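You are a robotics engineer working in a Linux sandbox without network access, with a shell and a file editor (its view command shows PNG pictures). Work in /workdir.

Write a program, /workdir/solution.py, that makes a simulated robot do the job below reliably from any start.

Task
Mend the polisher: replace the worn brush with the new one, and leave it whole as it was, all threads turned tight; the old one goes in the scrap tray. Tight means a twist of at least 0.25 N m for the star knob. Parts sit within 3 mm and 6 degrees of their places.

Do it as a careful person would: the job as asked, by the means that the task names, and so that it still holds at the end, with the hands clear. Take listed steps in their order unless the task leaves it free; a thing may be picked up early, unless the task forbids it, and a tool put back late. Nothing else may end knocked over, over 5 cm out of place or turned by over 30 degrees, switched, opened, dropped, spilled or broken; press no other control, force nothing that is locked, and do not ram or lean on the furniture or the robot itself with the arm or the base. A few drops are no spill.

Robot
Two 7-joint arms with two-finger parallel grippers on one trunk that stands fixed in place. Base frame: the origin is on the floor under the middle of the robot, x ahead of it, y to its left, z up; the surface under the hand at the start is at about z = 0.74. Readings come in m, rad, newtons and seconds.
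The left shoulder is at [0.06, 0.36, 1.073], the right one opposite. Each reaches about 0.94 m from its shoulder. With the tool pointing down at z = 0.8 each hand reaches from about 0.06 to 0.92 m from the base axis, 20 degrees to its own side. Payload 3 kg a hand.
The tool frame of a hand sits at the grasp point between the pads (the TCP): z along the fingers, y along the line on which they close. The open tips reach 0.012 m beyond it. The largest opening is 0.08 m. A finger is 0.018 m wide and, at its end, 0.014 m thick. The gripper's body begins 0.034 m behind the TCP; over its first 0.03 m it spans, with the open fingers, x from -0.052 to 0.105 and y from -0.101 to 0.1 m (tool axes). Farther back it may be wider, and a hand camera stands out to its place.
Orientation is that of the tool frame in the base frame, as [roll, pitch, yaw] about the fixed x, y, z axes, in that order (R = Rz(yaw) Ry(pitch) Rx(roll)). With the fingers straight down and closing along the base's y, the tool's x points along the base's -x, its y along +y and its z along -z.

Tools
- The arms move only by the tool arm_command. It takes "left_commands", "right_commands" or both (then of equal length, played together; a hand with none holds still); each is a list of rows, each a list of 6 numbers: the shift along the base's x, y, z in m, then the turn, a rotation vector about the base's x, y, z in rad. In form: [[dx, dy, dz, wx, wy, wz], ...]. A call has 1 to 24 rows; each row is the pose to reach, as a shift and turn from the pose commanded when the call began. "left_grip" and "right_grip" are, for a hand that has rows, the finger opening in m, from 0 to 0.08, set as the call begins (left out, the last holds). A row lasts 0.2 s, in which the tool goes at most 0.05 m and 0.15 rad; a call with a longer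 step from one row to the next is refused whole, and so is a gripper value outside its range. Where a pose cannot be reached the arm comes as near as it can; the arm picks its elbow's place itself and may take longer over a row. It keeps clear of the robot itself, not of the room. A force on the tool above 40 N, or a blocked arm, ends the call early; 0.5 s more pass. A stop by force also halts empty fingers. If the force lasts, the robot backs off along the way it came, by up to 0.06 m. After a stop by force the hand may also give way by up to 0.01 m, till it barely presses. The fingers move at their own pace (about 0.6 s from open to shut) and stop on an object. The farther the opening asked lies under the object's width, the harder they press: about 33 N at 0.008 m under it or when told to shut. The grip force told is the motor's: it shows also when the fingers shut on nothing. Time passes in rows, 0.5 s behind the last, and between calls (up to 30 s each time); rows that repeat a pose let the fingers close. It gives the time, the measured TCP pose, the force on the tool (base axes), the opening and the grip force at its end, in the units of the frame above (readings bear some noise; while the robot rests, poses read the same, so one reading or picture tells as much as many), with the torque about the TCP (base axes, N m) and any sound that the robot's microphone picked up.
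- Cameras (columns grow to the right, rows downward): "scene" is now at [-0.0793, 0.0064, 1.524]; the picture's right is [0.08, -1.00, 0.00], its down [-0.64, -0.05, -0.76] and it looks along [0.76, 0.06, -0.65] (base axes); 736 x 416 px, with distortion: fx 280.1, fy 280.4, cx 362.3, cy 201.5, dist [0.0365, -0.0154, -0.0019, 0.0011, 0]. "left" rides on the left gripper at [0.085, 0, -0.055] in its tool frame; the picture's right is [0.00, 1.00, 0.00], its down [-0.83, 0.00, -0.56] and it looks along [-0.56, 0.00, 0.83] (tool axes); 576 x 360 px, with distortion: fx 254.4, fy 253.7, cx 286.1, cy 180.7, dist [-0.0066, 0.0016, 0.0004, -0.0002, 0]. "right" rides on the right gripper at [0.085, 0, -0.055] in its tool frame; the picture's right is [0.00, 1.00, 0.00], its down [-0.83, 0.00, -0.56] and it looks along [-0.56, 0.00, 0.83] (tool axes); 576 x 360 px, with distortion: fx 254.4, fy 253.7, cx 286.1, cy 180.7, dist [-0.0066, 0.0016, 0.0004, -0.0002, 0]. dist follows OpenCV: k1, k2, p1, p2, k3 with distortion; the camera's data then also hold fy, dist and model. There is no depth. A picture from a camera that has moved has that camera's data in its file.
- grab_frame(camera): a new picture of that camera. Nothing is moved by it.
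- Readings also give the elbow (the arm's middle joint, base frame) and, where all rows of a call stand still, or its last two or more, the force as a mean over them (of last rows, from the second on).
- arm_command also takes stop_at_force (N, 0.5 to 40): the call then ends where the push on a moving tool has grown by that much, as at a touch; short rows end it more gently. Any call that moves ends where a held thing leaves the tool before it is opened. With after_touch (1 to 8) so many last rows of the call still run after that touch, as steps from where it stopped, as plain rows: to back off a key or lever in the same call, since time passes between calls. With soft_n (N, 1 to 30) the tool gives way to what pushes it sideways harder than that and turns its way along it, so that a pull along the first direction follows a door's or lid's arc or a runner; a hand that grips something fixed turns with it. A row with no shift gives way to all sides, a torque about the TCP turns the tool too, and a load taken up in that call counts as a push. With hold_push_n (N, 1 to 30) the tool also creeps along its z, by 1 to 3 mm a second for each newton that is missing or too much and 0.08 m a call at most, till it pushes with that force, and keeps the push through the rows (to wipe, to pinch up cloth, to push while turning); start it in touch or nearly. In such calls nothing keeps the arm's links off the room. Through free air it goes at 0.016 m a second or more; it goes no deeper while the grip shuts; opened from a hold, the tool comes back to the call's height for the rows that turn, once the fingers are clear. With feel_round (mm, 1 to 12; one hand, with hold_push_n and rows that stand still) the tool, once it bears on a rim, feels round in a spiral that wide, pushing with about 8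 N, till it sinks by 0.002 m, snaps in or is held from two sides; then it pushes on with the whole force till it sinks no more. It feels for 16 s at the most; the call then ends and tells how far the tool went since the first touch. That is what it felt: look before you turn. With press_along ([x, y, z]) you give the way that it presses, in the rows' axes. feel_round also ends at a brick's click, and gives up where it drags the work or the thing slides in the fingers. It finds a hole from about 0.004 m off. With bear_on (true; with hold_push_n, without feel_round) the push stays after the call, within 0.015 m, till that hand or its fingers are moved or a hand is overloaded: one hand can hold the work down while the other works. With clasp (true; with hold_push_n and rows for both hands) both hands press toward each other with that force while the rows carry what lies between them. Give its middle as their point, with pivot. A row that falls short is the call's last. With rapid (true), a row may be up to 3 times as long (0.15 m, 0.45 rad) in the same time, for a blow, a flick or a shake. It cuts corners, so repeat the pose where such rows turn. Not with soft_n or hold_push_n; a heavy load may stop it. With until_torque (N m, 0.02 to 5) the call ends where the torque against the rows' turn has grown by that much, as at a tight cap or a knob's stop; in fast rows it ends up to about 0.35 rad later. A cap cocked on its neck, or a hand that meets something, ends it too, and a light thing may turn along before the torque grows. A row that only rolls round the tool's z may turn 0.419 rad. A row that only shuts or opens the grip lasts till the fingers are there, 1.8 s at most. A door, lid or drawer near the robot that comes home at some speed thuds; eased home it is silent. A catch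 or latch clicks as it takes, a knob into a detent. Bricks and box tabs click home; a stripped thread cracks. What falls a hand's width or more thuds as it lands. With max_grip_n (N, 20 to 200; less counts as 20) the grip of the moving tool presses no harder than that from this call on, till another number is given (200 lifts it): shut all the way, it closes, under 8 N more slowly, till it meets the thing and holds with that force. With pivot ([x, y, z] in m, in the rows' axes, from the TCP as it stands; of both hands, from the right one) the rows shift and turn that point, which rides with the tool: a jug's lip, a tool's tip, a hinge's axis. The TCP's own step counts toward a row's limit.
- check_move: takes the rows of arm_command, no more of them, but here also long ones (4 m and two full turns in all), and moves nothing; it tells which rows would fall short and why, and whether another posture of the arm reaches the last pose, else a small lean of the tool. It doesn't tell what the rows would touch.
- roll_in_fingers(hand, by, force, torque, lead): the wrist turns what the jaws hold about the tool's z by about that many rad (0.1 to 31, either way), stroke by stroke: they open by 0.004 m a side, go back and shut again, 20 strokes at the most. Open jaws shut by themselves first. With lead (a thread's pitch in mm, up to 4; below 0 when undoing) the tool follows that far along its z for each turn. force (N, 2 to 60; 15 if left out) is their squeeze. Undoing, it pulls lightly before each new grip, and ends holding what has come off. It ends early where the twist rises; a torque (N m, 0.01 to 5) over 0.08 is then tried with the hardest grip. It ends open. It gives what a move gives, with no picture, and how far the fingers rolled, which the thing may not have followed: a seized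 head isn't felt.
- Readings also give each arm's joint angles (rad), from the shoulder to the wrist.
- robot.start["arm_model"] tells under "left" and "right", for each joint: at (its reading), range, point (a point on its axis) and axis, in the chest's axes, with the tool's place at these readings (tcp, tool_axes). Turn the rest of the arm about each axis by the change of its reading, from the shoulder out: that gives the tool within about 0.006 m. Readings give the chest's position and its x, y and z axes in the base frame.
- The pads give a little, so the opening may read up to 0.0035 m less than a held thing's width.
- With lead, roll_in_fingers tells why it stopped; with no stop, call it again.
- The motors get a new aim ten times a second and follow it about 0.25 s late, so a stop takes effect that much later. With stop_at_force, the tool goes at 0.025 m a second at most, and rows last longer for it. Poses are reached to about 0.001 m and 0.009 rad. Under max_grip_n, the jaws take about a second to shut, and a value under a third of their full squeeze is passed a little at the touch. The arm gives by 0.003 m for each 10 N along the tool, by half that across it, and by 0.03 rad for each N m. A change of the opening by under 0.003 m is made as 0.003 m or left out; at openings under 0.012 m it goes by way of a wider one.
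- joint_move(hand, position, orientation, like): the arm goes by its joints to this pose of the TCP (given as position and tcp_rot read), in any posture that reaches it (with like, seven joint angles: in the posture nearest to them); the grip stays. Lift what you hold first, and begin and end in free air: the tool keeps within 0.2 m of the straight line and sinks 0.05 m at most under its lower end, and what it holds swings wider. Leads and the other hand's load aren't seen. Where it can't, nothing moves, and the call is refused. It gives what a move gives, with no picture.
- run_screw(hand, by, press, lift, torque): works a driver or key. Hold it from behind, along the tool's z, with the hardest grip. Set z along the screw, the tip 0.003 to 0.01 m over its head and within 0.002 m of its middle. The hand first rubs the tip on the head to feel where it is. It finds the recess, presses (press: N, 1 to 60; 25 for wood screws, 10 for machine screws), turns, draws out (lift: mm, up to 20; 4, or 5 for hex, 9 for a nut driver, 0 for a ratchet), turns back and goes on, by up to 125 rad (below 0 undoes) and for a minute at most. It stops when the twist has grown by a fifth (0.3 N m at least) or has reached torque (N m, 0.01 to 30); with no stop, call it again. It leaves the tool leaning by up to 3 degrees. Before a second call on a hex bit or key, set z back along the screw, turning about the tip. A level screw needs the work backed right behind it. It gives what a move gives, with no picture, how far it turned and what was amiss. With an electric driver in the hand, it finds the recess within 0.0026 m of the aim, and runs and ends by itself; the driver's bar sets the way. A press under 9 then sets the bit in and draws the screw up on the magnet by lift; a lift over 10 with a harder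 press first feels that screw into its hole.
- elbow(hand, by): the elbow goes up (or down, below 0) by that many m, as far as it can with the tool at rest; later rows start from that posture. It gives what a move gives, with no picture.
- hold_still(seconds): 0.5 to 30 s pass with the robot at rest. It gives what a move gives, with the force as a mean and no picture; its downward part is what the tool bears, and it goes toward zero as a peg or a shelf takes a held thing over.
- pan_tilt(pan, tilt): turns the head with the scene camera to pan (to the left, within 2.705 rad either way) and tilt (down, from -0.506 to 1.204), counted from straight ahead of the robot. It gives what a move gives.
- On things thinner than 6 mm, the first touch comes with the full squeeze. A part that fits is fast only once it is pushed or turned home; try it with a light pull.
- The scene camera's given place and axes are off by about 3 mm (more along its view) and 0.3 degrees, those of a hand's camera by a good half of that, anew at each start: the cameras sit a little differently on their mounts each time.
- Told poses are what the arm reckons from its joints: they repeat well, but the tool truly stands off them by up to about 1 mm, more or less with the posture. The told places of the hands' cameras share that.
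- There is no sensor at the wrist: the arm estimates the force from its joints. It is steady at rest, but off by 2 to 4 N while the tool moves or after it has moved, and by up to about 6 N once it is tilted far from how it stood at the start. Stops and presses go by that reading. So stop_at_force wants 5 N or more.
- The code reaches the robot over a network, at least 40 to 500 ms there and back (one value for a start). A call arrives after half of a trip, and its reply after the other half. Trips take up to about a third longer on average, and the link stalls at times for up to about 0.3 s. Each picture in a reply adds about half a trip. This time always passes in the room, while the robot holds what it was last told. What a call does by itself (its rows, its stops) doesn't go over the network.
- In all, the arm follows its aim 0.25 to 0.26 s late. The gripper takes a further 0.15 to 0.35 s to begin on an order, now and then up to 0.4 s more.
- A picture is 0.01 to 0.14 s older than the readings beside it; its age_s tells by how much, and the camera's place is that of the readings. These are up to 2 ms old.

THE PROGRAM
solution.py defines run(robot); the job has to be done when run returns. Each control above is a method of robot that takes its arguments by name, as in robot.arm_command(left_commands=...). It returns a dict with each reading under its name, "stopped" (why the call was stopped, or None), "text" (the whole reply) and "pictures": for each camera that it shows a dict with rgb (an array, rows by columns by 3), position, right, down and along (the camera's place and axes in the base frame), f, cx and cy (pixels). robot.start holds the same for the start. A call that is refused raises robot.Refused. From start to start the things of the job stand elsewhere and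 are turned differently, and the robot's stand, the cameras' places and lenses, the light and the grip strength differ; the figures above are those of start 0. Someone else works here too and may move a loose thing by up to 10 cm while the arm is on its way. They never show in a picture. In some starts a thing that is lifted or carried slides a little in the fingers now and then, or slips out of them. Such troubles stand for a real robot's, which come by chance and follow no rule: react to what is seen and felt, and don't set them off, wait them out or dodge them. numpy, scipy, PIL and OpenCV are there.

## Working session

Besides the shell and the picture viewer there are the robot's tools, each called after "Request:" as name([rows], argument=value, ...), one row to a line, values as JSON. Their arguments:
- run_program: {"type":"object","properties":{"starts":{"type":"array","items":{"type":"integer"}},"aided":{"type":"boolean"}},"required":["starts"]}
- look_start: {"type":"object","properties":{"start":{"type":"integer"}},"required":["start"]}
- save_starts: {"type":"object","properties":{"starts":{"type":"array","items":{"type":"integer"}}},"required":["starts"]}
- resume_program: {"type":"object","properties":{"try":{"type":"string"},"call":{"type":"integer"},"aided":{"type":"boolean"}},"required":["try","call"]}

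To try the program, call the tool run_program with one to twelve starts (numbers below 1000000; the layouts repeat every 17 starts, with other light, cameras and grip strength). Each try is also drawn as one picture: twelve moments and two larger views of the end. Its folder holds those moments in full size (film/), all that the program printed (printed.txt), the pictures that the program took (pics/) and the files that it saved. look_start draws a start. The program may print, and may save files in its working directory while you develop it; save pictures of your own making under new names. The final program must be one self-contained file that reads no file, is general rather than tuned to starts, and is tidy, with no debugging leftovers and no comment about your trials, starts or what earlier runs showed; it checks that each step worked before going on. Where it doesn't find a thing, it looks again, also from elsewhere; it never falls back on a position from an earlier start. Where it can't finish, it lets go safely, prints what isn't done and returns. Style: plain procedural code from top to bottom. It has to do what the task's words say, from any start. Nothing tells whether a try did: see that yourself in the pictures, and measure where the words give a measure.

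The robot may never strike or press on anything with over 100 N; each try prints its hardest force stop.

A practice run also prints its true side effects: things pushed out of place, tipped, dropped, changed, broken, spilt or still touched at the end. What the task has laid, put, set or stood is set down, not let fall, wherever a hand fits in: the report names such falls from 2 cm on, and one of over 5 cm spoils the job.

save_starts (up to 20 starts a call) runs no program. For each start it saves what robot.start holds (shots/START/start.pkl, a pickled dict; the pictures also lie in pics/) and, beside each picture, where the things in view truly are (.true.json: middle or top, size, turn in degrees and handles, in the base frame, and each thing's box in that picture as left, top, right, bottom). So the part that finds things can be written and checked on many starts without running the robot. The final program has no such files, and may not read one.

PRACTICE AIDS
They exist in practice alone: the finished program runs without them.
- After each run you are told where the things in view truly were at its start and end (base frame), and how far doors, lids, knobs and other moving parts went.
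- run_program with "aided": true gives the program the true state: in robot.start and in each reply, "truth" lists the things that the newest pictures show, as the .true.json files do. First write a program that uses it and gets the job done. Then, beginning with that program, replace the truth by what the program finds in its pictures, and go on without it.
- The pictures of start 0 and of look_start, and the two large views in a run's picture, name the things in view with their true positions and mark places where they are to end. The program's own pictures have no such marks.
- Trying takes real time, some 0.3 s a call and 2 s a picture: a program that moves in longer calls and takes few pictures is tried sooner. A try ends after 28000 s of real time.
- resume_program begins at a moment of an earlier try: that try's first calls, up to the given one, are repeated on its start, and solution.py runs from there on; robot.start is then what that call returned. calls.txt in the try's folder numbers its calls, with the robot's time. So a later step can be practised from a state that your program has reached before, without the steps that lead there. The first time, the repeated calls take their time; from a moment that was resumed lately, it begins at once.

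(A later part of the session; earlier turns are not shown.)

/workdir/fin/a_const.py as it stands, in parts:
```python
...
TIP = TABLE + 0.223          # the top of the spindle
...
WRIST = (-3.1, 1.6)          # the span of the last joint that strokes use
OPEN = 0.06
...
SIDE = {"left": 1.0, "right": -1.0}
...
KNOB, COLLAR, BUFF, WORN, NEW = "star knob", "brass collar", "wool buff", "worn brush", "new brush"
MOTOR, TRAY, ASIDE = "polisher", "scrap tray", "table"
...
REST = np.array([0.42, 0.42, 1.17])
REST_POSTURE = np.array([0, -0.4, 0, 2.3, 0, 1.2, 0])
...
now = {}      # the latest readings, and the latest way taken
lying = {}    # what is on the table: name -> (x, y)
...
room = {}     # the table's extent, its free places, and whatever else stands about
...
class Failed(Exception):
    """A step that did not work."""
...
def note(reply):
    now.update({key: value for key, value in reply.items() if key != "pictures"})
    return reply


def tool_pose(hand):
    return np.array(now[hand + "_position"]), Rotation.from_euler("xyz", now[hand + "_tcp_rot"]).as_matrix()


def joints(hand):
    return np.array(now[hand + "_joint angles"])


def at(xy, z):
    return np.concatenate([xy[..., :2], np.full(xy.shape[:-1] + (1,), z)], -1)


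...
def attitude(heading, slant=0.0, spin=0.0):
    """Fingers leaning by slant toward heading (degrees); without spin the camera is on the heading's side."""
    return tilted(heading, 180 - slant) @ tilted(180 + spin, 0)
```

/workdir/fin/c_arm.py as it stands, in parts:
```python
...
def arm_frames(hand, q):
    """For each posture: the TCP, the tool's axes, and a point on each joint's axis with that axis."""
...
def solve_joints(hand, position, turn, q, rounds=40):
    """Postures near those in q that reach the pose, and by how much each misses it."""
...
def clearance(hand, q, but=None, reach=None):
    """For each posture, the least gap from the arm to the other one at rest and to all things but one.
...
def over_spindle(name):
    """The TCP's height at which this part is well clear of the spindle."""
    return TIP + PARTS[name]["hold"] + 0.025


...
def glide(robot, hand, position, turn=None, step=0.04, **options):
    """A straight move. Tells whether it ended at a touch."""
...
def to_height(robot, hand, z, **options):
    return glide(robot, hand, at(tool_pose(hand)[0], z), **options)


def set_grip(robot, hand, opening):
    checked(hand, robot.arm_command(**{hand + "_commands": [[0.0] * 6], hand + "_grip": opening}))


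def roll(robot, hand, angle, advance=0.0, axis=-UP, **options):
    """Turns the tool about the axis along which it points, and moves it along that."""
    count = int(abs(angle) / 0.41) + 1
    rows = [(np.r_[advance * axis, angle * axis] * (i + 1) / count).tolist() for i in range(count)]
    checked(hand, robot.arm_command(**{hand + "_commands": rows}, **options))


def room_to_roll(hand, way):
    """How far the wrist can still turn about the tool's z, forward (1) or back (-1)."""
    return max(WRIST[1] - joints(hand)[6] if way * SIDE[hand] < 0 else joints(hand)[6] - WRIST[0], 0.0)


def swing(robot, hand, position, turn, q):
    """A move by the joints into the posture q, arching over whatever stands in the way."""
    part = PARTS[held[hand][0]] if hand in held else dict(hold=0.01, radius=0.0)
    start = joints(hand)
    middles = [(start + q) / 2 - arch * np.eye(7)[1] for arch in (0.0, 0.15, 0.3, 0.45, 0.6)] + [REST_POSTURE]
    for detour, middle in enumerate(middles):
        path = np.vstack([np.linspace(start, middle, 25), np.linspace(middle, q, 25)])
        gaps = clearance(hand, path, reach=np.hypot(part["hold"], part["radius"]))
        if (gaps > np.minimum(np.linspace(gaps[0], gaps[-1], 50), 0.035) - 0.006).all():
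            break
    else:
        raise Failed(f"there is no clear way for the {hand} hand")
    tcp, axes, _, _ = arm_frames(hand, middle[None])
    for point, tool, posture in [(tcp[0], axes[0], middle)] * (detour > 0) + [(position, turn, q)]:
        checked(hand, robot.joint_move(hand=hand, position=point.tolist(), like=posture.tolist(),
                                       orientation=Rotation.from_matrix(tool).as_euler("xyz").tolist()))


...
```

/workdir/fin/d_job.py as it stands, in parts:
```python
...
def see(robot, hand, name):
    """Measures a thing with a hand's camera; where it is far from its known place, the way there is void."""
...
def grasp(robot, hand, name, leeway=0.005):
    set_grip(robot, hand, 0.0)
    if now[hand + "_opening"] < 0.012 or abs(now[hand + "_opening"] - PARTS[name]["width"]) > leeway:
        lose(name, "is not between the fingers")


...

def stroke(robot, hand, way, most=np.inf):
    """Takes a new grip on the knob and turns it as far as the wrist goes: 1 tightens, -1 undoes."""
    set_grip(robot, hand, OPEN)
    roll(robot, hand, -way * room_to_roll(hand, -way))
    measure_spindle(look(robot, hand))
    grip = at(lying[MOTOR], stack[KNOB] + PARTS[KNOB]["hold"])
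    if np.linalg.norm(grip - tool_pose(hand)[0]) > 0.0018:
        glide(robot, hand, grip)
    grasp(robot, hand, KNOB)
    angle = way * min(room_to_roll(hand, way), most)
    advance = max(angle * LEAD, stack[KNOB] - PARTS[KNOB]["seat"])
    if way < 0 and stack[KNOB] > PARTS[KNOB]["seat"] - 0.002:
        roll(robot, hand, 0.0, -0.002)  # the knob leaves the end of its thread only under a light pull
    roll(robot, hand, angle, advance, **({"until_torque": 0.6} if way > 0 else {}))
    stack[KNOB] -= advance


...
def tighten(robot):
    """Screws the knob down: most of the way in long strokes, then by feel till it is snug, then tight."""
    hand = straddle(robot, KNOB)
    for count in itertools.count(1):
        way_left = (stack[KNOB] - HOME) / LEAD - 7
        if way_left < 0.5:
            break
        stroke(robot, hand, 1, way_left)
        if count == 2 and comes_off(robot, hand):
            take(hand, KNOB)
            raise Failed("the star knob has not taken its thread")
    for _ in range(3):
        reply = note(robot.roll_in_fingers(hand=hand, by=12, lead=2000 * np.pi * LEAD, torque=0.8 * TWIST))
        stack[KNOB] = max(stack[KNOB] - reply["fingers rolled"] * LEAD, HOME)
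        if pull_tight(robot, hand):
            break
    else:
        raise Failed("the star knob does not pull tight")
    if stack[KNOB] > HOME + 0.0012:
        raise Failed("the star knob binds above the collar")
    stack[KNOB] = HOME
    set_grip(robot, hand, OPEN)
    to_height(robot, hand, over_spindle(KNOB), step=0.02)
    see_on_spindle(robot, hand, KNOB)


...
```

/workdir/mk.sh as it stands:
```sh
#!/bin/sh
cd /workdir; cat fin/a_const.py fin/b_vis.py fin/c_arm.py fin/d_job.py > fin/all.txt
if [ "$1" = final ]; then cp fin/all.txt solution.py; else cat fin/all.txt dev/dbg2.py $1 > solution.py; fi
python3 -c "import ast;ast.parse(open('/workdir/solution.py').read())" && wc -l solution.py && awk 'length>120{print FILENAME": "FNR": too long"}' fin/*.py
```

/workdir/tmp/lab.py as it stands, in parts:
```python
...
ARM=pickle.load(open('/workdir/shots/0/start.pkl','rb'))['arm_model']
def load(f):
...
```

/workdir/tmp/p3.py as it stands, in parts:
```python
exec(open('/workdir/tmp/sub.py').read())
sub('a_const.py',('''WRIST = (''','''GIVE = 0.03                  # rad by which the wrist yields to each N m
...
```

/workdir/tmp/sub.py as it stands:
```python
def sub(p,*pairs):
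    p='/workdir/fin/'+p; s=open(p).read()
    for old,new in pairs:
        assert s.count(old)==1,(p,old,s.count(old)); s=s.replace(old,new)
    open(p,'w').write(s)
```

```bash
cd /workdir && cat dev/dbg2.py; cat tmp/lab.py; cat tmp/mkres.py; ls runs/037_start308 | tail -20; tail -20 runs/037_start308/log.txt | cut -c1-400; cat runs/037_start308/printed.txt | tail -20
```

```text
# ================================================================ development logging
import pickle, traceback, functools
_n = [0]; _depth = [0]
ALIAS = {MOTOR: 'upright shoe polisher', TRAY: 'shine scrap'}
def log(*a):
    with open('log.txt', 'a') as f: print('%6.1f' % now.get('t', 0), ' ' * _depth[0], *a, file=f)
def truth(name):
    for t in now.get('truth', []):
        if t['name'] == ALIAS.get(name, name): return t
def txy(name):
    t = truth(name)
    return None if t is None else np.array(t.get('centre', t.get('top'))[:2])
def mm(v): return np.round(np.asarray(v) * 1000, 1).tolist()
def look(robot, camera):
    raw = note(robot.grab_frame(camera=camera))['pictures'][camera]
    _n[0] += 1; tag = '%03d_%s_%s' % (_n[0], camera, '-'.join(f.name for f in traceback.extract_stack()[:-1] if f.name not in ('w', 'run', 'insist', '<module>', 'move') and f.name in globals())[-28:])
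    pickle.dump({'pic': raw, 'now': dict(now), 'state': (lying, turned, stack, held, mounts, room)}, open(tag + '.pkl', 'wb'))
    cv2.imwrite(tag + '.png', raw['rgb'][:, :, ::-1]); log('look', tag)
    return prepared(raw, camera)
def _wrap(name, after=None, before=True):
    f = globals()[name]
    def w(*a, **k):
        if before: log(name, [x for x in a[1:] if isinstance(x, (str, int))])
        _depth[0] += 1
        try: r = f(*a, **k)
        except Exception as e:
            if not getattr(e, 'seen', 0): log('!!', name, repr(e)[:300]); e.seen = 1
            raise
        finally: _depth[0] -= 1
        if after: after(r, *a, **k)
        return r
    globals()[name] = w
def _err(name):
    t = txy(name)
    return '%s at %s %s err %s true tilt %s' % (name, np.round(lying[name], 4).tolist(), np.round(turned[name]).tolist(), None if t is None else mm(lying[name] - t), truth(name) and truth(name).get('tilt')) if name in lying else name + ' not lying'
def _pose(hand): return '%s F %s op %s' % (now[hand + '_position'], now[hand + '_force'], now[hand + '_opening'])
for _f in ('move', 'take_off', 'put_on', 'pick', 'set_down', 'turn_over', 'tighten', 'locate', 'let_go', 'withdraw', 'survey'): _wrap(_f)
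_wrap('search', lambda r, robot, name: log(_err(name)))
_wrap('see', lambda r, robot, hand, name: log(_err(name)), False)
_wrap('inspect', lambda r, robot, name, way: log('two views:', _err(name)), False)
_wrap('calibrate', lambda r, robot, hand: log('mount', mm(mounts.get(hand, 0)), _err(MOTOR)))
_wrap('fit_outline', lambda r, pics, name, *a: log('outline', name, np.round(r[0], 3).tolist(), np.round(r[1]).tolist(), round(r[2], 2)) if r[2] < 0.8 else 0, False)
_wrap('hang', lambda r, pic, hand: log('hang', mm(r + PARTS[held[hand][0]]['hold'] * UP), 'true', truth(held[hand][0]) and mm(np.array(truth(held[hand][0])['centre']) - now[hand + '_position'] + (PARTS[held[hand][0]]['hold'] - PARTS[held[hand][0]]['height'] / 2) * UP)), False)
_wrap('go', lambda r, robot, way: log('went', r, way['heading'], np.round(way['q'], 1).tolist()), False)
_wrap('glide', lambda r, robot, hand, p, *a, **k: log('guard', k['stop_at_force'], 'touch' if r else 'free', _pose(hand), 'aim', np.round(p, 4).tolist()) if 'stop_at_force' in k else 0, False)
_wrap('grasp', lambda r, robot, hand, *a, **k: log('grasped', _pose(hand)), False)
_wrap('swing', None, False); _wrap('checked', None, False)
_note = note
def note(reply):
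    if 'fingers rolled' in reply: log('rolled', reply['fingers rolled'], reply['stopped'])
    for line in reply['text'].split('\n'):
        if 'sound' in line or 'heard' in line or 'out of reach' in line: log('text:', line[:160])
    return _note(reply)
_run = run
def run(robot):
    try: _run(robot)
    except Exception as e: log(traceback.format_exc()); print('CRASH', repr(e)[:200])

_roll = roll; _pull = pull_tight; _pl = []
def roll(robot, hand, angle, *a, **k):
    _roll(robot, hand, angle, *a, **k)
    if angle == 0.06: _pl.append((now[hand + '_tcp_rot'][2], now[hand + '_moment'][2], *((truth(KNOB)['yaw'], truth(MOTOR)['yaw']) if truth(KNOB) and truth(MOTOR) else (0, 0))))
def pull_tight(robot, hand):
    _pl.clear(); r = _pull(robot, hand); A = np.array(_pl)
    lag = (np.unwrap(A[:, 0]) + 0.06 * np.arange(len(A))) / GIVE; lag -= lag[1:6].mean(); mz = A[:, 1] - A[1:6, 1].mean()
    rel = A[:, 2] - A[:, 3]; rel = (rel[0] - rel + 180) % 360 - 180
    log('pulltext', r, 'grip', now[hand + '_grasp_force'], ' '.join('%.0f,%.0f/%.0f' % v for v in zip(100 * lag, 100 * mz, rel)), 'P %.0f' % (A[0, 3] - A[-1, 3]))
    return r
import pickle,glob,sys,time
exec(''.join(open('/workdir/fin/'+f).read() for f in ('a_const.py','b_vis.py','c_arm.py','d_job.py')))
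np.set_printoptions(precision=4,suppress=True,linewidth=170)
ARM=pickle.load(open('/workdir/shots/0/start.pkl','rb'))['arm_model']
def load(f):
    d=pickle.load(open(f,'rb')); now.clear(); now['arm_model']=ARM; now.update(d['now']); cam=f.split('/')[-1].split('_')[1]
    T={t['name']:t for t in now.get('truth',[])}
    for x in (lying,turned,stack,held,mounts,room): x.clear()
    if 'state' in d:
        for x,v in zip((lying,turned,stack,held,mounts,room),d['state']): x.update(v)
        return prepared(d['pic'],cam),cam,T
    if 'upright shoe polisher' in T:
        t=T['upright shoe polisher']; lying[MOTOR]=np.array(t['centre'][:2]); turned[MOTOR]=(t['yaw'],0)
    if 'shine scrap' in T: t=T['shine scrap']; lying[TRAY]=np.array(t['top'][:2]); turned[TRAY]=(t['yaw'],0)
    for n in (WORN,NEW,BUFF,COLLAR,KNOB):
        if n in T:
            c=np.array(T[n]['centre']); foot=c-UP*PARTS[n]['height']/2
            if cam in SIDE and now[cam+'_grasp_force']>10 and now[cam+'_opening']>0.02 and np.linalg.norm(c-tool_pose(cam)[0])<0.03:
                held[cam]=(n,tool_pose(cam)[1].T@(foot-tool_pose(cam)[0]))
            elif c[2]<0.8: lying[n]=c[:2]; turned[n]=(0,0)
            elif abs(foot[2]-PARTS[n]['seat'])<0.012: stack[n]=foot[2]
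    return prepared(d['pic'],cam),cam,T
def draw(img,pic,clouds,col):
    m=silhouette(pic,clouds); cs=cv2.findContours(m,cv2.RETR_LIST,cv2.CHAIN_APPROX_NONE)[0]; cv2.drawContours(img,cs,-1,col,1)
# mkres.py pkl "python lines for the body of run" -> dev/res.py ; prints the call number
import sys,pickle,base64,zlib,re,os
d=pickle.load(open(sys.argv[1],'rb')); ARM=pickle.load(open('/workdir/shots/0/start.pkl','rb'))['arm_model']
n=d['now']; arm=n.get('arm_model',ARM)
blob=base64.b64encode(zlib.compress(pickle.dumps((d['state'],arm,{k:v for k,v in n.items() if k!='truth'})))).decode()
open('/workdir/dev/res.py','w').write(f'''
import base64, zlib
def run(robot):
    state, arm, was = pickle.loads(zlib.decompress(base64.b64decode("{blob}")))
    for x, v in zip((lying, turned, stack, held, mounts, room), state): x.update(v)
    now.update(was); note(robot.start); now["arm_model"] = arm
    if "margin" not in room: room["margin"] = np.full(len(room["free"]), 0.3)
    try:
'''+''.join('        '+l+'\n' for l in sys.argv[2].split('\n'))+'''    except Exception as e: log(traceback.format_exc()); print('CRASH', repr(e)[:200])
''')
for l in open(os.path.dirname(sys.argv[1])+'/calls.txt'):
    m=l.split()
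    if len(m)>3 and m[0].isdigit() and abs(float(m[1])-n['t'])<1.0: print(l.strip())
065_left_tighten-tighten-stroke.png
066_left_tighten-tighten-stroke.pkl
066_left_tighten-tighten-stroke.png
067_left_en-pull_tight-pull_tight-see.pkl
067_left_en-pull_tight-pull_tight-see.png
068_left_en-pull_tight-pull_tight-see.pkl
068_left_en-pull_tight-pull_tight-see.png
069_left_en-pull_tight-pull_tight-see.pkl
069_left_en-pull_tight-pull_tight-see.png
070_left_n-tighten-see_on_spindle-see.pkl
070_left_n-tighten-see_on_spindle-see.png
071_left_en-pull_tight-pull_tight-see.pkl
071_left_en-pull_tight-pull_tight-see.png
calls.txt
film
film.png
log.txt
pics
printed.txt
solution.py
 684.2    polisher at [0.5885, -0.013] [49.0, 0.0] err [-0.5, -0.0] true tilt 0
 687.0    pulltext True grip 37.1 8,1/0 1,-1/0 8,-3/0 -2,-3/0 1,4/0 -9,4/0 41,60/0 35,56/0 21,44/1 28,24/0 8,29/0 -5,23/1 65,42/0 85,66/3 P 7
 690.4     look 070_left_n-tighten-see_on_spindle-see
 690.4    polisher at [0.5899, -0.0112] [48.0, 0.0] err [-0.1, 0.8] true tilt 0
 694.9   guard 12 free [0.5897, -0.0113, 0.9694] F [0.0, 1.5, 0.4] op 0.0603 aim [0.5899, -0.0112, 0.9685]
 697.6    look 071_left_en-pull_tight-pull_tight-see
 697.6   polisher at [0.5897, -0.0115] [44.0, 0.0] err [-0.3, 0.5] true tilt 0
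 706.9   grasped [0.5895, -0.0117, 0.9685] F [1.1, 1.4, -0.8] op 0.0383
 709.1   pulltext True grip 41.3 -4,-6/0 -7,2/0 -4,-4/0 3,5/0 3,2/0 6,-3/0 83,90/3 93,97/5 P 0
 712.1  withdraw []
 712.1   let_go []
 712.1    !! swing Failed('there is no clear way for the left hand')
 712.1  let_go []
 712.1  withdraw []
 712.1   let_go []
 712.1    !! swing Failed('there is no clear way for the left hand')
 712.1  let_go []
 712.1  withdraw []
 712.1   let_go []
 712.1    !! swing Failed('there is no clear way for the left hand')
Trouble: the right hand met something on its way down.
Trouble: the star knob lies elsewhere than expected.
Trouble: the star knob is not where it was.
Done: the new brush is on, the knob is tight and the worn brush lies in the scrap tray.
Trouble: there is no clear way for the left hand.
Trouble: there is no clear way for the left hand.
Trouble: there is no clear way for the left hand.
Not done (gave up after 3 tries): taking the hands clear.
```

```bash
cd /workdir && cat dev/meas.py; tail -12 runs/037_start308/calls.txt | cut -c1-300; grep -n "went\|tighten" runs/037_start308/log.txt | tail -5
```

```text
_tighten = tighten
def tighten(robot):
    _tighten(robot)
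    hand = min(SIDE, key=lambda h: np.linalg.norm(tool_pose(h)[0][:2] - lying[MOTOR]))
    reach_down(robot, hand, at(lying[MOTOR], HOME + PARTS[KNOB]["hold"]), tool_pose(hand)[1])
    pull_tight(robot, hand)
    set_grip(robot, hand, OPEN)
    to_height(robot, hand, over_spindle(KNOB), step=0.02)
328 698.0 s grab_frame
329 699.4 s arm_command
330 700.5 s arm_command
331 701.5 s arm_command
332 702.6 s arm_command
333 703.7 s arm_command
334 704.8 s arm_command
335 706.9 s arm_command
336 708.0 s arm_command
337 709.1 s arm_command
338 710.6 s arm_command
339 712.1 s arm_command
240: 567.7    look 063_left_tighten-tighten-stroke
242: 577.8    look 064_left_tighten-tighten-stroke
244: 588.4    look 065_left_tighten-tighten-stroke
246: 598.9    look 066_left_tighten-tighten-stroke
257: 690.4     look 070_left_n-tighten-see_on_spindle-see
```

```bash
cd /workdir && cat > tmp/t40.py <<'E'
exec(open('/workdir/tmp/lab.py').read())
pic,cam,T=load('runs/037_start308/070_left_n-tighten-see_on_spindle-see.pkl')
hand='left'
print(joints('left'), now['left_position'], now['left_tcp_rot'], joints('right'))
def paths(start):
    position, turn = REST * [1, SIDE[hand], 1], attitude(180)
    q=solve_joints(hand, position, turn, REST_POSTURE[None])[0][0]
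    middles = [(start + q) / 2 - arch * np.eye(7)[1] for arch in (0.0, 0.15, 0.3, 0.45, 0.6)] + [REST_POSTURE]
    for m in middles:
        path = np.vstack([np.linspace(start, m, 25), np.linspace(m, q, 25)])
        gaps = clearance(hand, path, reach=0.01)
        lim=np.minimum(np.linspace(gaps[0], gaps[-1], 50), 0.035) - 0.006
        print((gaps>lim).all(), np.round(gaps[:12]*1000), np.round(lim[:12]*1000))
paths(joints('left'))
pic,cam,T=load('runs/037_start308/071_left_en-pull_tight-pull_tight-see.pkl')
q=joints('left').copy(); print(q); q[6]-=0.48
tcp,ax,_,_=arm_frames(hand,q[None])
q=solve_joints(hand,at(tcp[0],over_spindle(KNOB)),ax[0],q[None])[0][0]; print(q)
paths(q)
print(len(room['posts']), room['posts'][np.linalg.norm(room['posts'][:,:2]-lying[MOTOR],axis=1)<0.25])
E
python3 tmp/t40.py
```

```text
[-0.414  1.36   1.707  1.646 -1.346  1.677 -2.7  ] [0.5937, -0.0135, 1.0068] [3.136, -0.009, -0.819] [-0.061 -0.621 -0.082  2.405 -0.051  1.354 -0.117]
False [21. 14.  7. -0. -5.  0.  9. 15. 15.  5. -4. -8.] [15. 19. 23. 27. 29. 29. 29. 29. 29. 29. 29. 29.]
False [21. 16. 11.  6.  2.  3.  8. 16. 22. 24. 20. 19.] [15. 19. 23. 27. 29. 29. 29. 29. 29. 29. 29. 29.]
False [21. 18. 16. 13. 10. 10. 12. 15. 18. 20. 24. 24.] [15. 19. 23. 27. 29. 29. 29. 29. 29. 29. 29. 29.]
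False [21. 20. 19. 19. 18. 18. 18. 18. 19. 21. 20. 20.] [15. 19. 23. 27. 29. 29. 29. 29. 29. 29. 29. 29.]
False [21. 21. 22. 23. 24. 24. 25. 26. 28. 26. 27. 30.] [15. 19. 23. 27. 29. 29. 29. 29. 29. 29. 29. 29.]
False [ 21.   6.  -8.   4.  16.   1. -15.  -8.   6. -13. -17.  -9.] [15. 19. 23. 27. 29. 29. 29. 29. 29. 29. 29. 29.]
[-0.436  1.342  1.625  1.7   -1.344  1.595 -1.295]
[-0.4274  1.3048  1.6713  1.6658 -1.3029  1.6433 -1.7865]
False [21. 12.  5. -1. -0.  2.  5.  7.  5.  2. -4. -8.] [15. 19. 23. 27. 29. 29. 29. 29. 29. 29. 29. 29.]
False [21. 14.  8.  2. -1. -1.  1.  2. -1. -3. -2. -7.] [15. 19. 23. 27. 29. 29. 29. 29. 29. 29. 29. 29.]
False [21. 16. 11.  7.  3.  0. -1. -3. -7. -9. -6.  1.] [15. 19. 23. 27. 29. 29. 29. 29. 29. 29. 29. 29.]
False [21. 18. 15. 12. 10.  8.  4. -0. -2. -1.  1.  9.] [15. 19. 23. 27. 29. 29. 29. 29. 29. 29. 29. 29.]
False [21. 20. 19. 18. 17. 16. 14. 13. 15. 19. 24. 32.] [15. 19. 23. 27. 29. 29. 29. 29. 29. 29. 29. 29.]
False [ 21.   6.   3.  10.  11.  -4. -11. -11. -28. -28.  -3.  27.] [15. 19. 23. 27. 29. 29. 29. 29. 29. 29. 29. 29.]
178 []
```

```bash
cd /workdir && cat > tmp/t41.py <<'E'
import pickle,glob,numpy as np,sys
np.set_printoptions(precision=2,suppress=True,linewidth=170)
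for f in sorted(glob.glob('runs/037_start308/0[567]*.pkl')):
    d=pickle.load(open(f,'rb'))['now']; print(f.split('/')[-1][:40].ljust(42), d['t'], np.array(d['left_joint angles']), np.array(d['left_elbow']))
for r in sorted(glob.glob('runs/037_*')+glob.glob('runs/025_*')):
    fs=sorted(glob.glob(r+'/*.pkl'))
    if not fs: continue
    m=0
    for f in fs:
        d=pickle.load(open(f,'rb'))['now']
        for h in ('left','right'):
            q=d[h+'_joint angles']
            if abs(q[2])>m: m=abs(q[2]); best=(f.split('/')[-1][:40],np.array(q),d[h+'_elbow'])
    print(r,best)
E
python3 tmp/t41.py; sed -n 225,258p runs/037_start308/log.txt | cut -c1-260
```

```text
050_right_pick-inspect-see.pkl             447.2 [-0.05 -0.62 -0.09  2.4  -0.05  1.36 -0.11] [-0.06  0.36  1.38]
051_right_pick-inspect-see.pkl             469.9 [-0.05 -0.62 -0.09  2.4  -0.05  1.36 -0.11] [-0.06  0.36  1.38]
052_right_pick-inspect-see.pkl             480.7 [-0.05 -0.62 -0.09  2.4  -0.05  1.36 -0.11] [-0.06  0.36  1.38]
053_scene_locate-search.pkl                488.2 [-0.05 -0.62 -0.09  2.4  -0.05  1.36 -0.11] [-0.06  0.36  1.38]
054_left_pick-inspect-see.pkl              494.7 [ 0.53  0.48  0.53  1.71 -0.28  1.02 -1.99] [0.22 0.22 1.32]
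055_left_pick-inspect-see.pkl              497.5 [ 0.57  0.74  0.43  1.75 -0.42  0.75 -1.92] [0.27 0.18 1.26]
056_left_pick-inspect-see.pkl              499.7 [ 0.55  0.84  0.42  1.57 -0.41  0.83 -2.01] [0.29 0.18 1.23]
057_left_put_on-see.pkl                    512.1 [ 0.4   0.39  0.24  1.72 -0.1   1.04 -1.94] [0.23 0.27 1.34]
058_left_put_on-see_on_spindle-see.pkl     521.7 [ 0.39  0.38  0.25  1.73 -0.11  1.03 -1.94] [0.23 0.27 1.34]
059_left_-straddle-see_on_spindle-see.pk   524.6 [ 0.39  0.39  0.25  1.72 -0.11  1.05 -1.94] [0.23 0.27 1.33]
060_left_tighten-tighten-stroke.pkl        532.6 [ 0.84  0.42 -0.26  1.76  0.12  0.98  1.45] [0.21 0.22 1.33]
061_left_tighten-tighten-stroke.pkl        542.9 [ 0.83  0.42 -0.25  1.75  0.12  0.99  1.41] [0.21 0.22 1.33]
062_left_tighten-tighten-stroke.pkl        557.0 [ 0.85  0.42 -0.26  1.75  0.13  0.98  1.42] [0.21 0.22 1.33]
063_left_tighten-tighten-stroke.pkl        567.7 [ 0.84  0.42 -0.26  1.76  0.13  0.97  1.4 ] [0.21 0.22 1.33]
064_left_tighten-tighten-stroke.pkl        577.8 [ 0.86  0.43 -0.28  1.76  0.14  0.97  1.4 ] [0.21 0.22 1.33]
065_left_tighten-tighten-stroke.pkl        588.4 [ 0.83  0.42 -0.25  1.76  0.13  0.97  1.41] [0.21 0.22 1.33]
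066_left_tighten-tighten-stroke.pkl        598.9 [ 0.82  0.42 -0.23  1.76  0.12  0.96  1.4 ] [0.21 0.23 1.33]
067_left_en-pull_tight-pull_tight-see.pk   667.5 [-0.42  1.38  1.65  1.68 -1.38  1.63 -1.84] [0.38 0.41 1.14]
068_left_en-pull_tight-pull_tight-see.pk   680.2 [-0.42  1.41  1.67  1.68 -1.41  1.64 -2.37] [0.38 0.41 1.13]
069_left_en-pull_tight-pull_tight-see.pk   684.2 [-0.42  1.41  1.67  1.69 -1.4   1.65 -2.56] [0.38 0.41 1.13]
070_left_n-tighten-see_on_spindle-see.pk   690.4 [-0.41  1.36  1.71  1.65 -1.35  1.68 -2.7 ] [0.37 0.41 1.15]
071_left_en-pull_tight-pull_tight-see.pk   697.6 [-0.44  1.34  1.62  1.7  -1.34  1.59 -1.29] [0.37 0.41 1.15]
runs/037_start305 ('014_left_calibrate.pkl', array([ 0.34,  0.84,  0.6 ,  1.21, -1.28,  0.68, -3.1 ]), [0.3102, 0.224, 1.233])
runs/037_start307 ('025_right_set_down-see.pkl', array([ 0.11,  0.51,  0.78,  1.77, -0.41,  1.03, -2.89]), [0.2581, -0.28, 1.3201])
runs/037_start308 ('070_left_n-tighten-see_on_spindle-see.pk', array([-0.41,  1.36,  1.71,  1.65, -1.35,  1.68, -2.7 ]), [0.3741, 0.4089, 1.15])
runs/037_start309 ('016_left_take_off-stroke.pkl', array([-0.14,  0.72,  0.71,  1.46, -0.5 ,  1.15, -2.91]), [0.321, 0.343, 1.2683])
runs/037_start312 ('011_right_calibrate.pkl', array([ 0.34,  0.92,  0.54,  1.03, -1.25,  0.82, -3.1 ]), [0.3241, -0.2231, 1.2078])
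runs/037_start313 ('017_left_take_off-stroke.pkl', array([ 0.25,  1.04,  0.51,  0.79, -0.44,  1.39, -3.  ]), [0.35, 0.2451, 1.17])
runs/037_start315 ('027_right_set_down-see.pkl', array([ 0.34,  0.49,  0.54,  1.71, -0.28,  1.02, -1.12]), [0.245, -0.2499, 1.3189])
runs/037_start419 ('060_right_tighten-tighten-stroke.pkl', array([ 0.01,  0.6 ,  0.7 ,  1.63, -0.43,  1.07, -2.86]), [0.29, -0.305, 1.2981])
 518.8    guard 12 touch [0.5957, -0.0154, 0.9774] F [1.5, 0.2, 0.4] op 0.0387 aim [0.5947, -0.015, 0.9678]
 521.7     look 058_left_put_on-see_on_spindle-see
 521.7    polisher at [0.5947, -0.0156] [-31.0, 0.0] err [-0.3, 0.4] true tilt 0
 521.7   tighten []
 524.6    went left 30 [0.4, 0.4, 0.2, 1.7, -0.1, 1.0, -2.0]
 524.6     look 059_left_-straddle-see_on_spindle-see
 524.6    polisher at [0.5951, -0.0157] [-32.0, 0.0] err [0.1, 0.3] true tilt 0
 528.8    guard 12 free [0.5948, -0.0159, 0.9774] F [0.0, -0.2, -0.1] op 0.0598 aim [0.5951, -0.0157, 0.9773]
 532.6    look 060_left_tighten-tighten-stroke
 535.1    grasped [0.5951, -0.0162, 0.9776] F [0.2, -0.7, -0.8] op 0.0383
 542.9    look 061_left_tighten-tighten-stroke
 545.5    grasped [0.5953, -0.0158, 0.9768] F [1.1, 0.2, -0.3] op 0.0392
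 551.0    guard 8 touch [0.5954, -0.0157, 0.9757] F [-0.1, -0.9, -0.6] op 0.0392 aim [0.5954, -0.0157, 0.9851]
 557.0    look 062_left_tighten-tighten-stroke
 559.9    grasped [0.595, -0.0161, 0.9756] F [2.9, 0.2, -1.2] op 0.0387
 567.7    look 063_left_tighten-tighten-stroke
 570.2    grasped [0.5952, -0.0158, 0.9744] F [-0.6, -0.2, -0.6] op 0.0385
 577.8    look 064_left_tighten-tighten-stroke
 580.4    grasped [0.5948, -0.0161, 0.9729] F [1.5, 0.3, -1.2] op 0.0392
 588.4    look 065_left_tighten-tighten-stroke
 591.2    grasped [0.5952, -0.0157, 0.9721] F [0.5, 0.0, 0.1] op 0.0383
 598.9    look 066_left_tighten-tighten-stroke
 601.4    grasped [0.5946, -0.0162, 0.9705] F [1.8, -0.2, -0.3] op 0.0392
 603.6    rolled 9.774 None
 667.5     look 067_left_en-pull_tight-pull_tight-see
 667.5    polisher at [0.5918, -0.0178] [55.0, 0.0] err [-1.2, 0.2] true tilt 0
 676.9    grasped [0.5925, -0.0171, 0.9708] F [3.4, -9.0, -0.7] op 0.0392
 680.2     look 068_left_en-pull_tight-pull_tight-see
 680.2    polisher at [0.5894, -0.0158] [52.0, 0.0] err [-0.6, 1.2] true tilt 0
 684.2     look 069_left_en-pull_tight-pull_tight-see
 684.2    polisher at [0.5885, -0.013] [49.0, 0.0] err [-0.5, -0.0] true tilt 0
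 687.0    pulltext True grip 37.1 8,1/0 1,-1/0 8,-3/0 -2,-3/0 1,4/0 -9,4/0 41,60/0 35,56/0 21,44/1 28,24/0 8,29/0 -5,23/1 65,42/0 85,66/3 P 7
 690.4     look 070_left_n-tighten-see_on_spindle-see
 690.4    polisher at [0.5899, -0.0112] [48.0, 0.0] err [-0.1, 0.8] true tilt 0
```

```bash
cd /workdir && for r in runs/037_*; do echo $r; grep -A1 -B2 "rolled" $r/log.txt | cut -c1-150; grep pulltext $r/log.txt | cut -c1-300; done
```

```text
runs/037_start305
 463.5    look 060_right_tighten-tighten-stroke
 465.5    grasped [0.7167, -0.1878, 0.9711] F [-2.5, 1.1, 1.4] op 0.0392
 467.7    rolled 8.273 the twist at the wrist rose to the torque asked for
 518.5     look 061_right_en-pull_tight-pull_tight-see
 528.3    pulltext True grip 40.8 8,-0/0 18,7/0 -5,1/0 -2,1/0 -12,-8/0 1,-0/0 31,18/0 28,59/0 71,73/3 P 0
 547.1   pulltext True grip 41.0 10,-11/0 -0,4/0 -3,8/0 -0,3/0 -0,-7/0 3,-7/0 40,27/0 17,5/0 73,47/1 87,60/3 P 0
runs/037_start307
 520.3    look 068_right_tighten-tighten-stroke
 522.3    grasped [0.6683, -0.0519, 0.9705] F [1.0, 1.0, -3.9] op 0.0388
 524.5    rolled 7.47 the twist at the wrist rose to the torque asked for
 578.2     look 069_right_en-pull_tight-pull_tight-see
 591.1    pulltext True grip 37.9 11,-3/0 -2,-2/0 11,1/0 1,-1/0 -9,3/0 -2,-3/0 45,41/0 35,14/0 25,14/0 8,-3/0 75,70/0 84,77/3 P 0
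 609.1   pulltext True grip 41.7 -1,-5/0 -1,-3/0 -8,1/0 15,7/0 2,-2/0 -8,-1/0 75,57/0 62,50/0 P 0
runs/037_start308
 598.9    look 066_left_tighten-tighten-stroke
 601.4    grasped [0.5946, -0.0162, 0.9705] F [1.8, -0.2, -0.3] op 0.0392
 603.6    rolled 9.774 None
 667.5     look 067_left_en-pull_tight-pull_tight-see
 687.0    pulltext True grip 37.1 8,1/0 1,-1/0 8,-3/0 -2,-3/0 1,4/0 -9,4/0 41,60/0 35,56/0 21,44/1 28,24/0 8,29/0 -5,23/1 65,42/0 85,66/3 P 7
 709.1   pulltext True grip 41.3 -4,-6/0 -7,2/0 -4,-4/0 3,5/0 3,2/0 6,-3/0 83,90/3 93,97/5 P 0
runs/037_start309
 500.6    look 063_left_tighten-tighten-stroke
 502.9    grasped [0.7186, 0.0933, 0.9711] F [0.0, -0.3, -0.4] op 0.039
 505.2    rolled 7.365 the twist at the wrist rose to the torque asked for
 554.3     look 064_left_en-pull_tight-pull_tight-see
 563.5    pulltext True grip 33.1 -13,-2/0 13,1/0 -3,5/0 -0,8/0 -10,-13/0 0,-0/0 53,38/2 60,45/5 P 0
 581.4   pulltext True grip 33.2 11,-3/0 -9,-4/0 11,-2/0 -9,-10/0 5,12/0 1,4/0 65,84/1 75,72/4 P 0
runs/037_start312
 530.9    look 060_left_tighten-tighten-stroke
 533.2    grasped [0.7918, 0.1192, 0.9706] F [-1.5, 0.8, 1.2] op 0.0382
 535.5    rolled 7.522 the twist at the wrist rose to the torque asked for
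 577.8     look 061_left_en-pull_tight-pull_tight-see
 588.7    pulltext True grip 35.9 8,6/0 1,-4/0 -2,8/0 8,-4/0 1,1/0 -9,1/0 65,61/2 51,52/2 P 0
 610.3   pulltext True grip 36.1 7,3/0 3,-6/0 -7,0/0 -10,1/0 -0,-4/0 13,7/0 77,72/1 47,58/2 P 0
runs/037_start313
 496.1    look 061_left_tighten-tighten-stroke
 498.1    grasped [0.7659, 0.0027, 0.9712] F [-5.2, 2.6, 1.2] op 0.0386
 499.9    rolled 7.871 the twist at the wrist rose to the torque asked for
 541.5     look 062_left_en-pull_tight-pull_tight-see
 554.3    pulltext True grip 28.5 -13,4/0 0,-5/0 3,-8/0 -7,3/0 7,7/0 -3,2/0 47,36/0 37,37/0 23,33/0 7,17/0 60,62/0 80,86/3 P 0
 582.2   pulltext True grip 29.2 -8,7/0 -11,15/0 2,12/0 5,-9/0 -5,-3/0 9,-13/0 45,36/0 32,8/0 35,-7/0 42,24/0 15,19/1 15,13/1 19,43/1 32,41/1 42,46/1 42,46/0 52,55/1 12,40/1 P 9
runs/037_start315
 491.0    look 060_right_tighten-tighten-stroke
 493.3    grasped [0.6801, -0.0313, 0.9711] F [1.0, -0.6, -0.9] op 0.04
 495.6    rolled 7.505 the twist at the wrist rose to the torque asked for
 536.6     look 061_right_en-pull_tight-pull_tight-see
 546.6    pulltext True grip 30.2 -7,-8/0 -3,-3/0 10,-2/0 0,3/0 -17,3/0 10,1/0 57,33/0 77,61/2 P 0
 568.4   pulltext True grip 31.1 -3,-1/0 -3,-7/0 4,-4/0 -13,3/0 14,0/0 -3,6/0 24,20/1 21,17/1 57,61/1 94,73/3 P 0
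runs/037_start419
 499.8    look 060_right_tighten-tighten-stroke
 503.2    grasped [0.6206, 0.0125, 0.9716] F [0.8, 0.2, -0.2] op 0.0385
 505.5    rolled 7.348 the twist at the wrist rose to the torque asked for
 548.1     look 061_right_en-pull_tight-pull_tight-see
 558.1    pulltext True grip 41.9 5,-7/0 -11,-5/0 19,3/0 -1,2/0 2,-3/0 -8,1/0 52,35/2 55,49/5 69,32/7 P 1
 577.1   pulltext True grip 41.7 -1,-5/0 -11,-4/0 13,-5/0 -7,-1/0 -11,3/0 16,9/0 83,81/1 66,80/1 P 0
```

```bash
cd /workdir && cat > tmp/e50.py <<'E'
exec(open('/workdir/tmp/sub.py').read())
sub('c_arm.py',
('''def swing(robot, hand, position, turn, q):
    """A move by the joints into the posture q, arching over whatever stands in the way."""
''','''def clear_way(hand, q):
    """The postures to pass on the way into the posture q, arching over whatever stands there; None if there are none."""
'''),
('''            break
    else:
        raise Failed(f"there is no clear way for the {hand} hand")
    tcp, axes, _, _ = arm_frames(hand, middle[None])
    for point, tool, posture in [(tcp[0], axes[0], middle)] * (detour > 0) + [(position, turn, q)]:
''','''            return np.array([middle, q] if detour else [q])
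    return None


def swing(robot, hand, position, turn, q):
    """A move by the joints to a pose, in the posture q; where no way is clear, the hand rises first."""
    while (postures := clear_way(hand, q)) is None:
        height = tool_pose(hand)[0][2]
        if height > TIP + 0.16 or to_height(robot, hand, height + 0.05, step=0.01, stop_at_force=15):
            raise Failed(f"there is no clear way for the {hand} hand")
    points, tools, _, _ = arm_frames(hand, postures)
    points[-1], tools[-1] = position, turn
    for point, tool, posture in zip(points, tools, postures):
'''),
('''The postures to pass on the way into the posture q, arching over whatever stands there; None if there are none.''','''The postures that lead into the posture q, arching over whatever stands in the way; or None.'''))
sub('d_job.py',
('''def stroke(robot, hand, way, most=np.inf):
    """Takes a new grip on the knob and turns it as far as the wrist goes: 1 tightens, -1 undoes."""
    set_grip(robot, hand, OPEN)
    roll(robot, hand, -way * room_to_roll(hand, -way))
''','''def wind_back(robot, hand, way, span):
    """Opens the fingers, turns the wrist till it has this span left to turn that way, and centres it on the knob."""
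    set_grip(robot, hand, OPEN)
    roll(robot, hand, way * (room_to_roll(hand, way) - span))
'''),
('''        glide(robot, hand, grip)
    grasp(robot, hand, KNOB)
''','''        glide(robot, hand, grip)


def stroke(robot, hand, way, most=np.inf):
    """Takes a new grip on the knob and turns it as far as the wrist goes: 1 tightens, -1 undoes."""
    wind_back(robot, hand, way, WRIST[1] - WRIST[0])
    grasp(robot, hand, KNOB)
'''),
('''    set_grip(robot, hand, OPEN)
    roll(robot, hand, min(room_to_roll(hand, 1) - 1.8, 0.0))
''','''    wind_back(robot, hand, 1, 2.0)
'''),
('''    for _ in range(3):
        reply = note(''','''    for _ in range(3):
        wind_back(robot, hand, 1, 2.0)
        reply = note('''))
E
python3 tmp/e50.py && ./mk.sh && cat > tmp/t42.py <<'E'
exec(open('/workdir/tmp/lab.py').read())
hand='left'
for f,d in (('070_left_n-tighten-see_on_spindle-see',0),('071_left_en-pull_tight-pull_tight-see',0.48)):
    load('runs/037_start308/'+f+'.pkl')
    q=joints(hand).copy(); q[6]-=d
    tcp,ax,_,_=arm_frames(hand,q[None])
    goal=solve_joints(hand, REST, attitude(180), REST_POSTURE[None])[0][0]
    for dz in (0,0.05,0.1,0.15):
        q=solve_joints(hand,at(tcp[0],over_spindle(KNOB)+dz),ax[0],q[None])[0][0]
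        now['left_joint angles']=q.tolist(); w=clear_way(hand,goal); print(dz, None if w is None else len(w))
print(ARM['left']['range'], ARM['right']['range'])
E
python3 tmp/t42.py
```

```text
1135 solution.py
0 None
0.05 2
0.1 2
0.15 1
0 None
0.05 2
0.1 2
0.15 1
[[-2.86234, 2.86234], [-1.72788, 1.72788], [-2.86234, 2.86234], [0.10472, 3.03687], [-2.86234, 2.86234], [-0.57596, 3.12414], [-3.64774, 2.07694]] [[-2.86234, 2.86234], [-1.72788, 1.72788], [-2.86234, 2.86234], [0.10472, 3.03687], [-2.86234, 2.86234], [-0.57596, 3.12414], [-3.64774, 2.07694]]
```

```bash
cd /workdir && ./mk.sh dev/meas.py
```

```text
1145 solution.py
```

Request:
run_program(starts=[308,313,316,420,301,304], aided=true)

```text
start 308: the program ran to its end; ended at 681 s after 332 calls; force stops 0; side effects: none; picture: runs/038_start308/film.png
truly, at the start (base frame, m): upright shoe polisher middle [0.595, -0.016, 0.851], turned -121.0 degrees; new brush middle [0.636, 0.226, 0.763], turned -179.0 degrees; wool buff middle [0.595, -0.016, 0.909], turned -121.0 degrees; brass collar middle [0.595, -0.016, 0.941], turned -121.0 degrees; star knob middle [0.595, -0.016, 0.961], turned -121.0 degrees; worn brush middle [0.595, -0.016, 0.863], turned -121.0 degrees; shine scrap top [0.83, -0.186, 0.744], turned -110.0 degrees
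truly, at the end (base frame, m): upright shoe polisher middle [0.595, -0.017, 0.851], turned -123.0 degrees; new brush middle [0.595, -0.017, 0.863], turned 164.0 degrees; wool buff middle [0.595, -0.017, 0.909], turned -125.0 degrees; brass collar middle [0.595, -0.017, 0.941], turned -118.0 degrees; star knob middle [0.595, -0.017, 0.961], turned 23.0 degrees; worn brush middle [0.832, -0.185, 0.767], turned -138.0 degrees; shine scrap top [0.83, -0.186, 0.744], turned -110.0 degrees
Trouble: the wool buff slipped from the fingers.
Done: the new brush is on, the knob is tight and the worn brush lies in the scrap tray.

start 313: the program ran to its end; ended at 608 s after 339 calls; force stops 0; side effects: none; picture: runs/038_start313/film.png
truly, at the start (base frame, m): upright shoe polisher middle [0.765, 0.002, 0.851], turned -86.0 degrees; new brush middle [0.749, 0.206, 0.763], turned -179.0 degrees; wool buff middle [0.765, 0.002, 0.909], turned -86.0 degrees; brass collar middle [0.765, 0.002, 0.941], turned -86.0 degrees; star knob middle [0.765, 0.002, 0.961], turned -86.0 degrees; worn brush middle [0.765, 0.002, 0.863], turned -86.0 degrees; shine scrap top [0.715, -0.229, 0.744], turned -105.0 degrees; scrap tray middle [0.715, -0.229, 0.755], turned -105.0 degrees
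truly, at the end (base frame, m): upright shoe polisher middle [0.765, 0.002, 0.851], turned -94.0 degrees; new brush middle [0.765, 0.002, 0.863], turned 144.0 degrees; wool buff middle [0.765, 0.002, 0.909], turned -109.0 degrees; brass collar middle [0.765, 0.002, 0.941], turned -97.0 degrees; star knob middle [0.765, 0.002, 0.961], turned 87.0 degrees; worn brush middle [0.717, -0.231, 0.767], turned -131.0 degrees; shine scrap top [0.715, -0.229, 0.744], turned -105.0 degrees
Trouble: the brass collar lies elsewhere than expected.
Done: the new brush is on, the knob is tight and the worn brush lies in the scrap tray.

start 316: the program ran to its end; ended at 532 s after 316 calls; force stops 0; side effects: none; picture: runs/038_start316/film.png
truly, at the start (base frame, m): upright shoe polisher middle [0.676, -0.038, 0.851], turned -99.0 degrees; new brush middle [0.785, 0.144, 0.763], turned -72.0 degrees; wool buff middle [0.676, -0.038, 0.909], turned -99.0 degrees; brass collar middle [0.676, -0.038, 0.941], turned -99.0 degrees; star knob middle [0.676, -0.038, 0.961], turned -99.0 degrees; worn brush middle [0.676, -0.038, 0.863], turned -99.0 degrees; shine scrap top [0.792, -0.36, 0.744], turned -85.0 degrees
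truly, at the end (base frame, m): upright shoe polisher middle [0.676, -0.038, 0.851], turned -100.0 degrees; new brush middle [0.676, -0.038, 0.863], turned -88.0 degrees; wool buff middle [0.676, -0.038, 0.909], turned -103.0 degrees; brass collar middle [0.676, -0.038, 0.941], turned -105.0 degrees; star knob middle [0.676, -0.038, 0.961], turned 5.0 degrees; worn brush middle [0.793, -0.36, 0.767], turned -129.0 degrees; shine scrap top [0.792, -0.36, 0.744], turned -85.0 degrees
Done: the new brush is on, the knob is tight and the worn brush lies in the scrap tray.

start 420: the program ran to its end; ended at 672 s after 359 calls; force stops 0; side effects: none; picture: runs/038_start420/film.png
truly, at the start (base frame, m): upright shoe polisher middle [0.691, 0.164, 0.851], turned -95.0 degrees; new brush middle [0.695, -0.012, 0.763], turned 9.0 degrees; wool buff middle [0.691, 0.164, 0.909], turned -95.0 degrees; brass collar middle [0.691, 0.164, 0.941], turned -95.0 degrees; star knob middle [0.691, 0.164, 0.961], turned -95.0 degrees; worn brush middle [0.691, 0.164, 0.863], turned -95.0 degrees; shine scrap top [0.73, -0.248, 0.744], turned -120.0 degrees; scrap tray middle [0.73, -0.248, 0.755], turned -120.0 degrees
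truly, at the end (base frame, m): upright shoe polisher middle [0.69, 0.164, 0.851], turned -99.0 degrees; new brush middle [0.689, 0.163, 0.863], turned 38.0 degrees; wool buff middle [0.689, 0.164, 0.909], turned -103.0 degrees; brass collar middle [0.689, 0.163, 0.941], turned -81.0 degrees; star knob middle [0.69, 0.164, 0.961], turned 16.0 degrees; worn brush middle [0.729, -0.249, 0.767], turned -154.0 degrees; shine scrap top [0.73, -0.248, 0.744], turned -120.0 degrees
Trouble: the brass collar slipped from the fingers.
Trouble: it found no way there; nothing moved.
Done: the new brush is on, the knob is tight and the worn brush lies in the scrap tray.

start 301: the program ran to its end; ended at 595 s after 323 calls; force stops 0; side effects: none; picture: runs/038_start301/film.png
truly, at the start (base frame, m): upright shoe polisher middle [0.691, 0.164, 0.851], turned -95.0 degrees; new brush middle [0.695, -0.012, 0.763], turned 9.0 degrees; wool buff middle [0.691, 0.164, 0.909], turned -95.0 degrees; brass collar middle [0.691, 0.164, 0.941], turned -95.0 degrees; star knob middle [0.691, 0.164, 0.961], turned -95.0 degrees; worn brush middle [0.691, 0.164, 0.863], turned -95.0 degrees; shine scrap top [0.73, -0.248, 0.744], turned -120.0 degrees; scrap tray middle [0.73, -0.248, 0.755], turned -120.0 degrees
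truly, at the end (base frame, m): upright shoe polisher middle [0.692, 0.165, 0.851], turned -96.0 degrees; new brush middle [0.692, 0.164, 0.863], turned 40.0 degrees; wool buff middle [0.692, 0.164, 0.909], turned -95.0 degrees; brass collar middle [0.692, 0.164, 0.941], turned -92.0 degrees; star knob middle [0.692, 0.165, 0.961], turned 35.0 degrees; worn brush middle [0.731, -0.251, 0.767], turned -155.0 degrees; shine scrap top [0.73, -0.248, 0.744], turned -120.0 degrees
Trouble: the star knob is not where it was.
Done: the new brush is on, the knob is tight and the worn brush lies in the scrap tray.

start 304: the program ran to its end; ended at 580 s after 309 calls; force stops 0; side effects: none; picture: runs/038_start304/film.png
truly, at the start (base frame, m): upright shoe polisher middle [0.774, -0.163, 0.851], turned -39.0 degrees; new brush middle [0.798, 0.053, 0.763], turned 85.0 degrees; wool buff middle [0.774, -0.163, 0.909], turned -39.0 degrees; brass collar middle [0.774, -0.163, 0.941], turned -39.0 degrees; star knob middle [0.774, -0.163, 0.961], turned -39.0 degrees; worn brush middle [0.774, -0.163, 0.863], turned -39.0 degrees; shine scrap top [0.716, -0.401, 0.744], turned -129.0 degrees
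truly, at the end (base frame, m): upright shoe polisher middle [0.774, -0.164, 0.851], turned -39.0 degrees; new brush middle [0.774, -0.164, 0.863], turned 58.0 degrees; wool buff middle [0.774, -0.163, 0.909], turned -40.0 degrees; brass collar middle [0.774, -0.164, 0.941], turned -57.0 degrees; star knob middle [0.774, -0.164, 0.961], turned 61.0 degrees; worn brush middle [0.717, -0.403, 0.767], turned -69.0 degrees; shine scrap top [0.716, -0.401, 0.744], turned -129.0 degrees
Done: the new brush is on, the knob is tight and the worn brush lies in the scrap tray.
```

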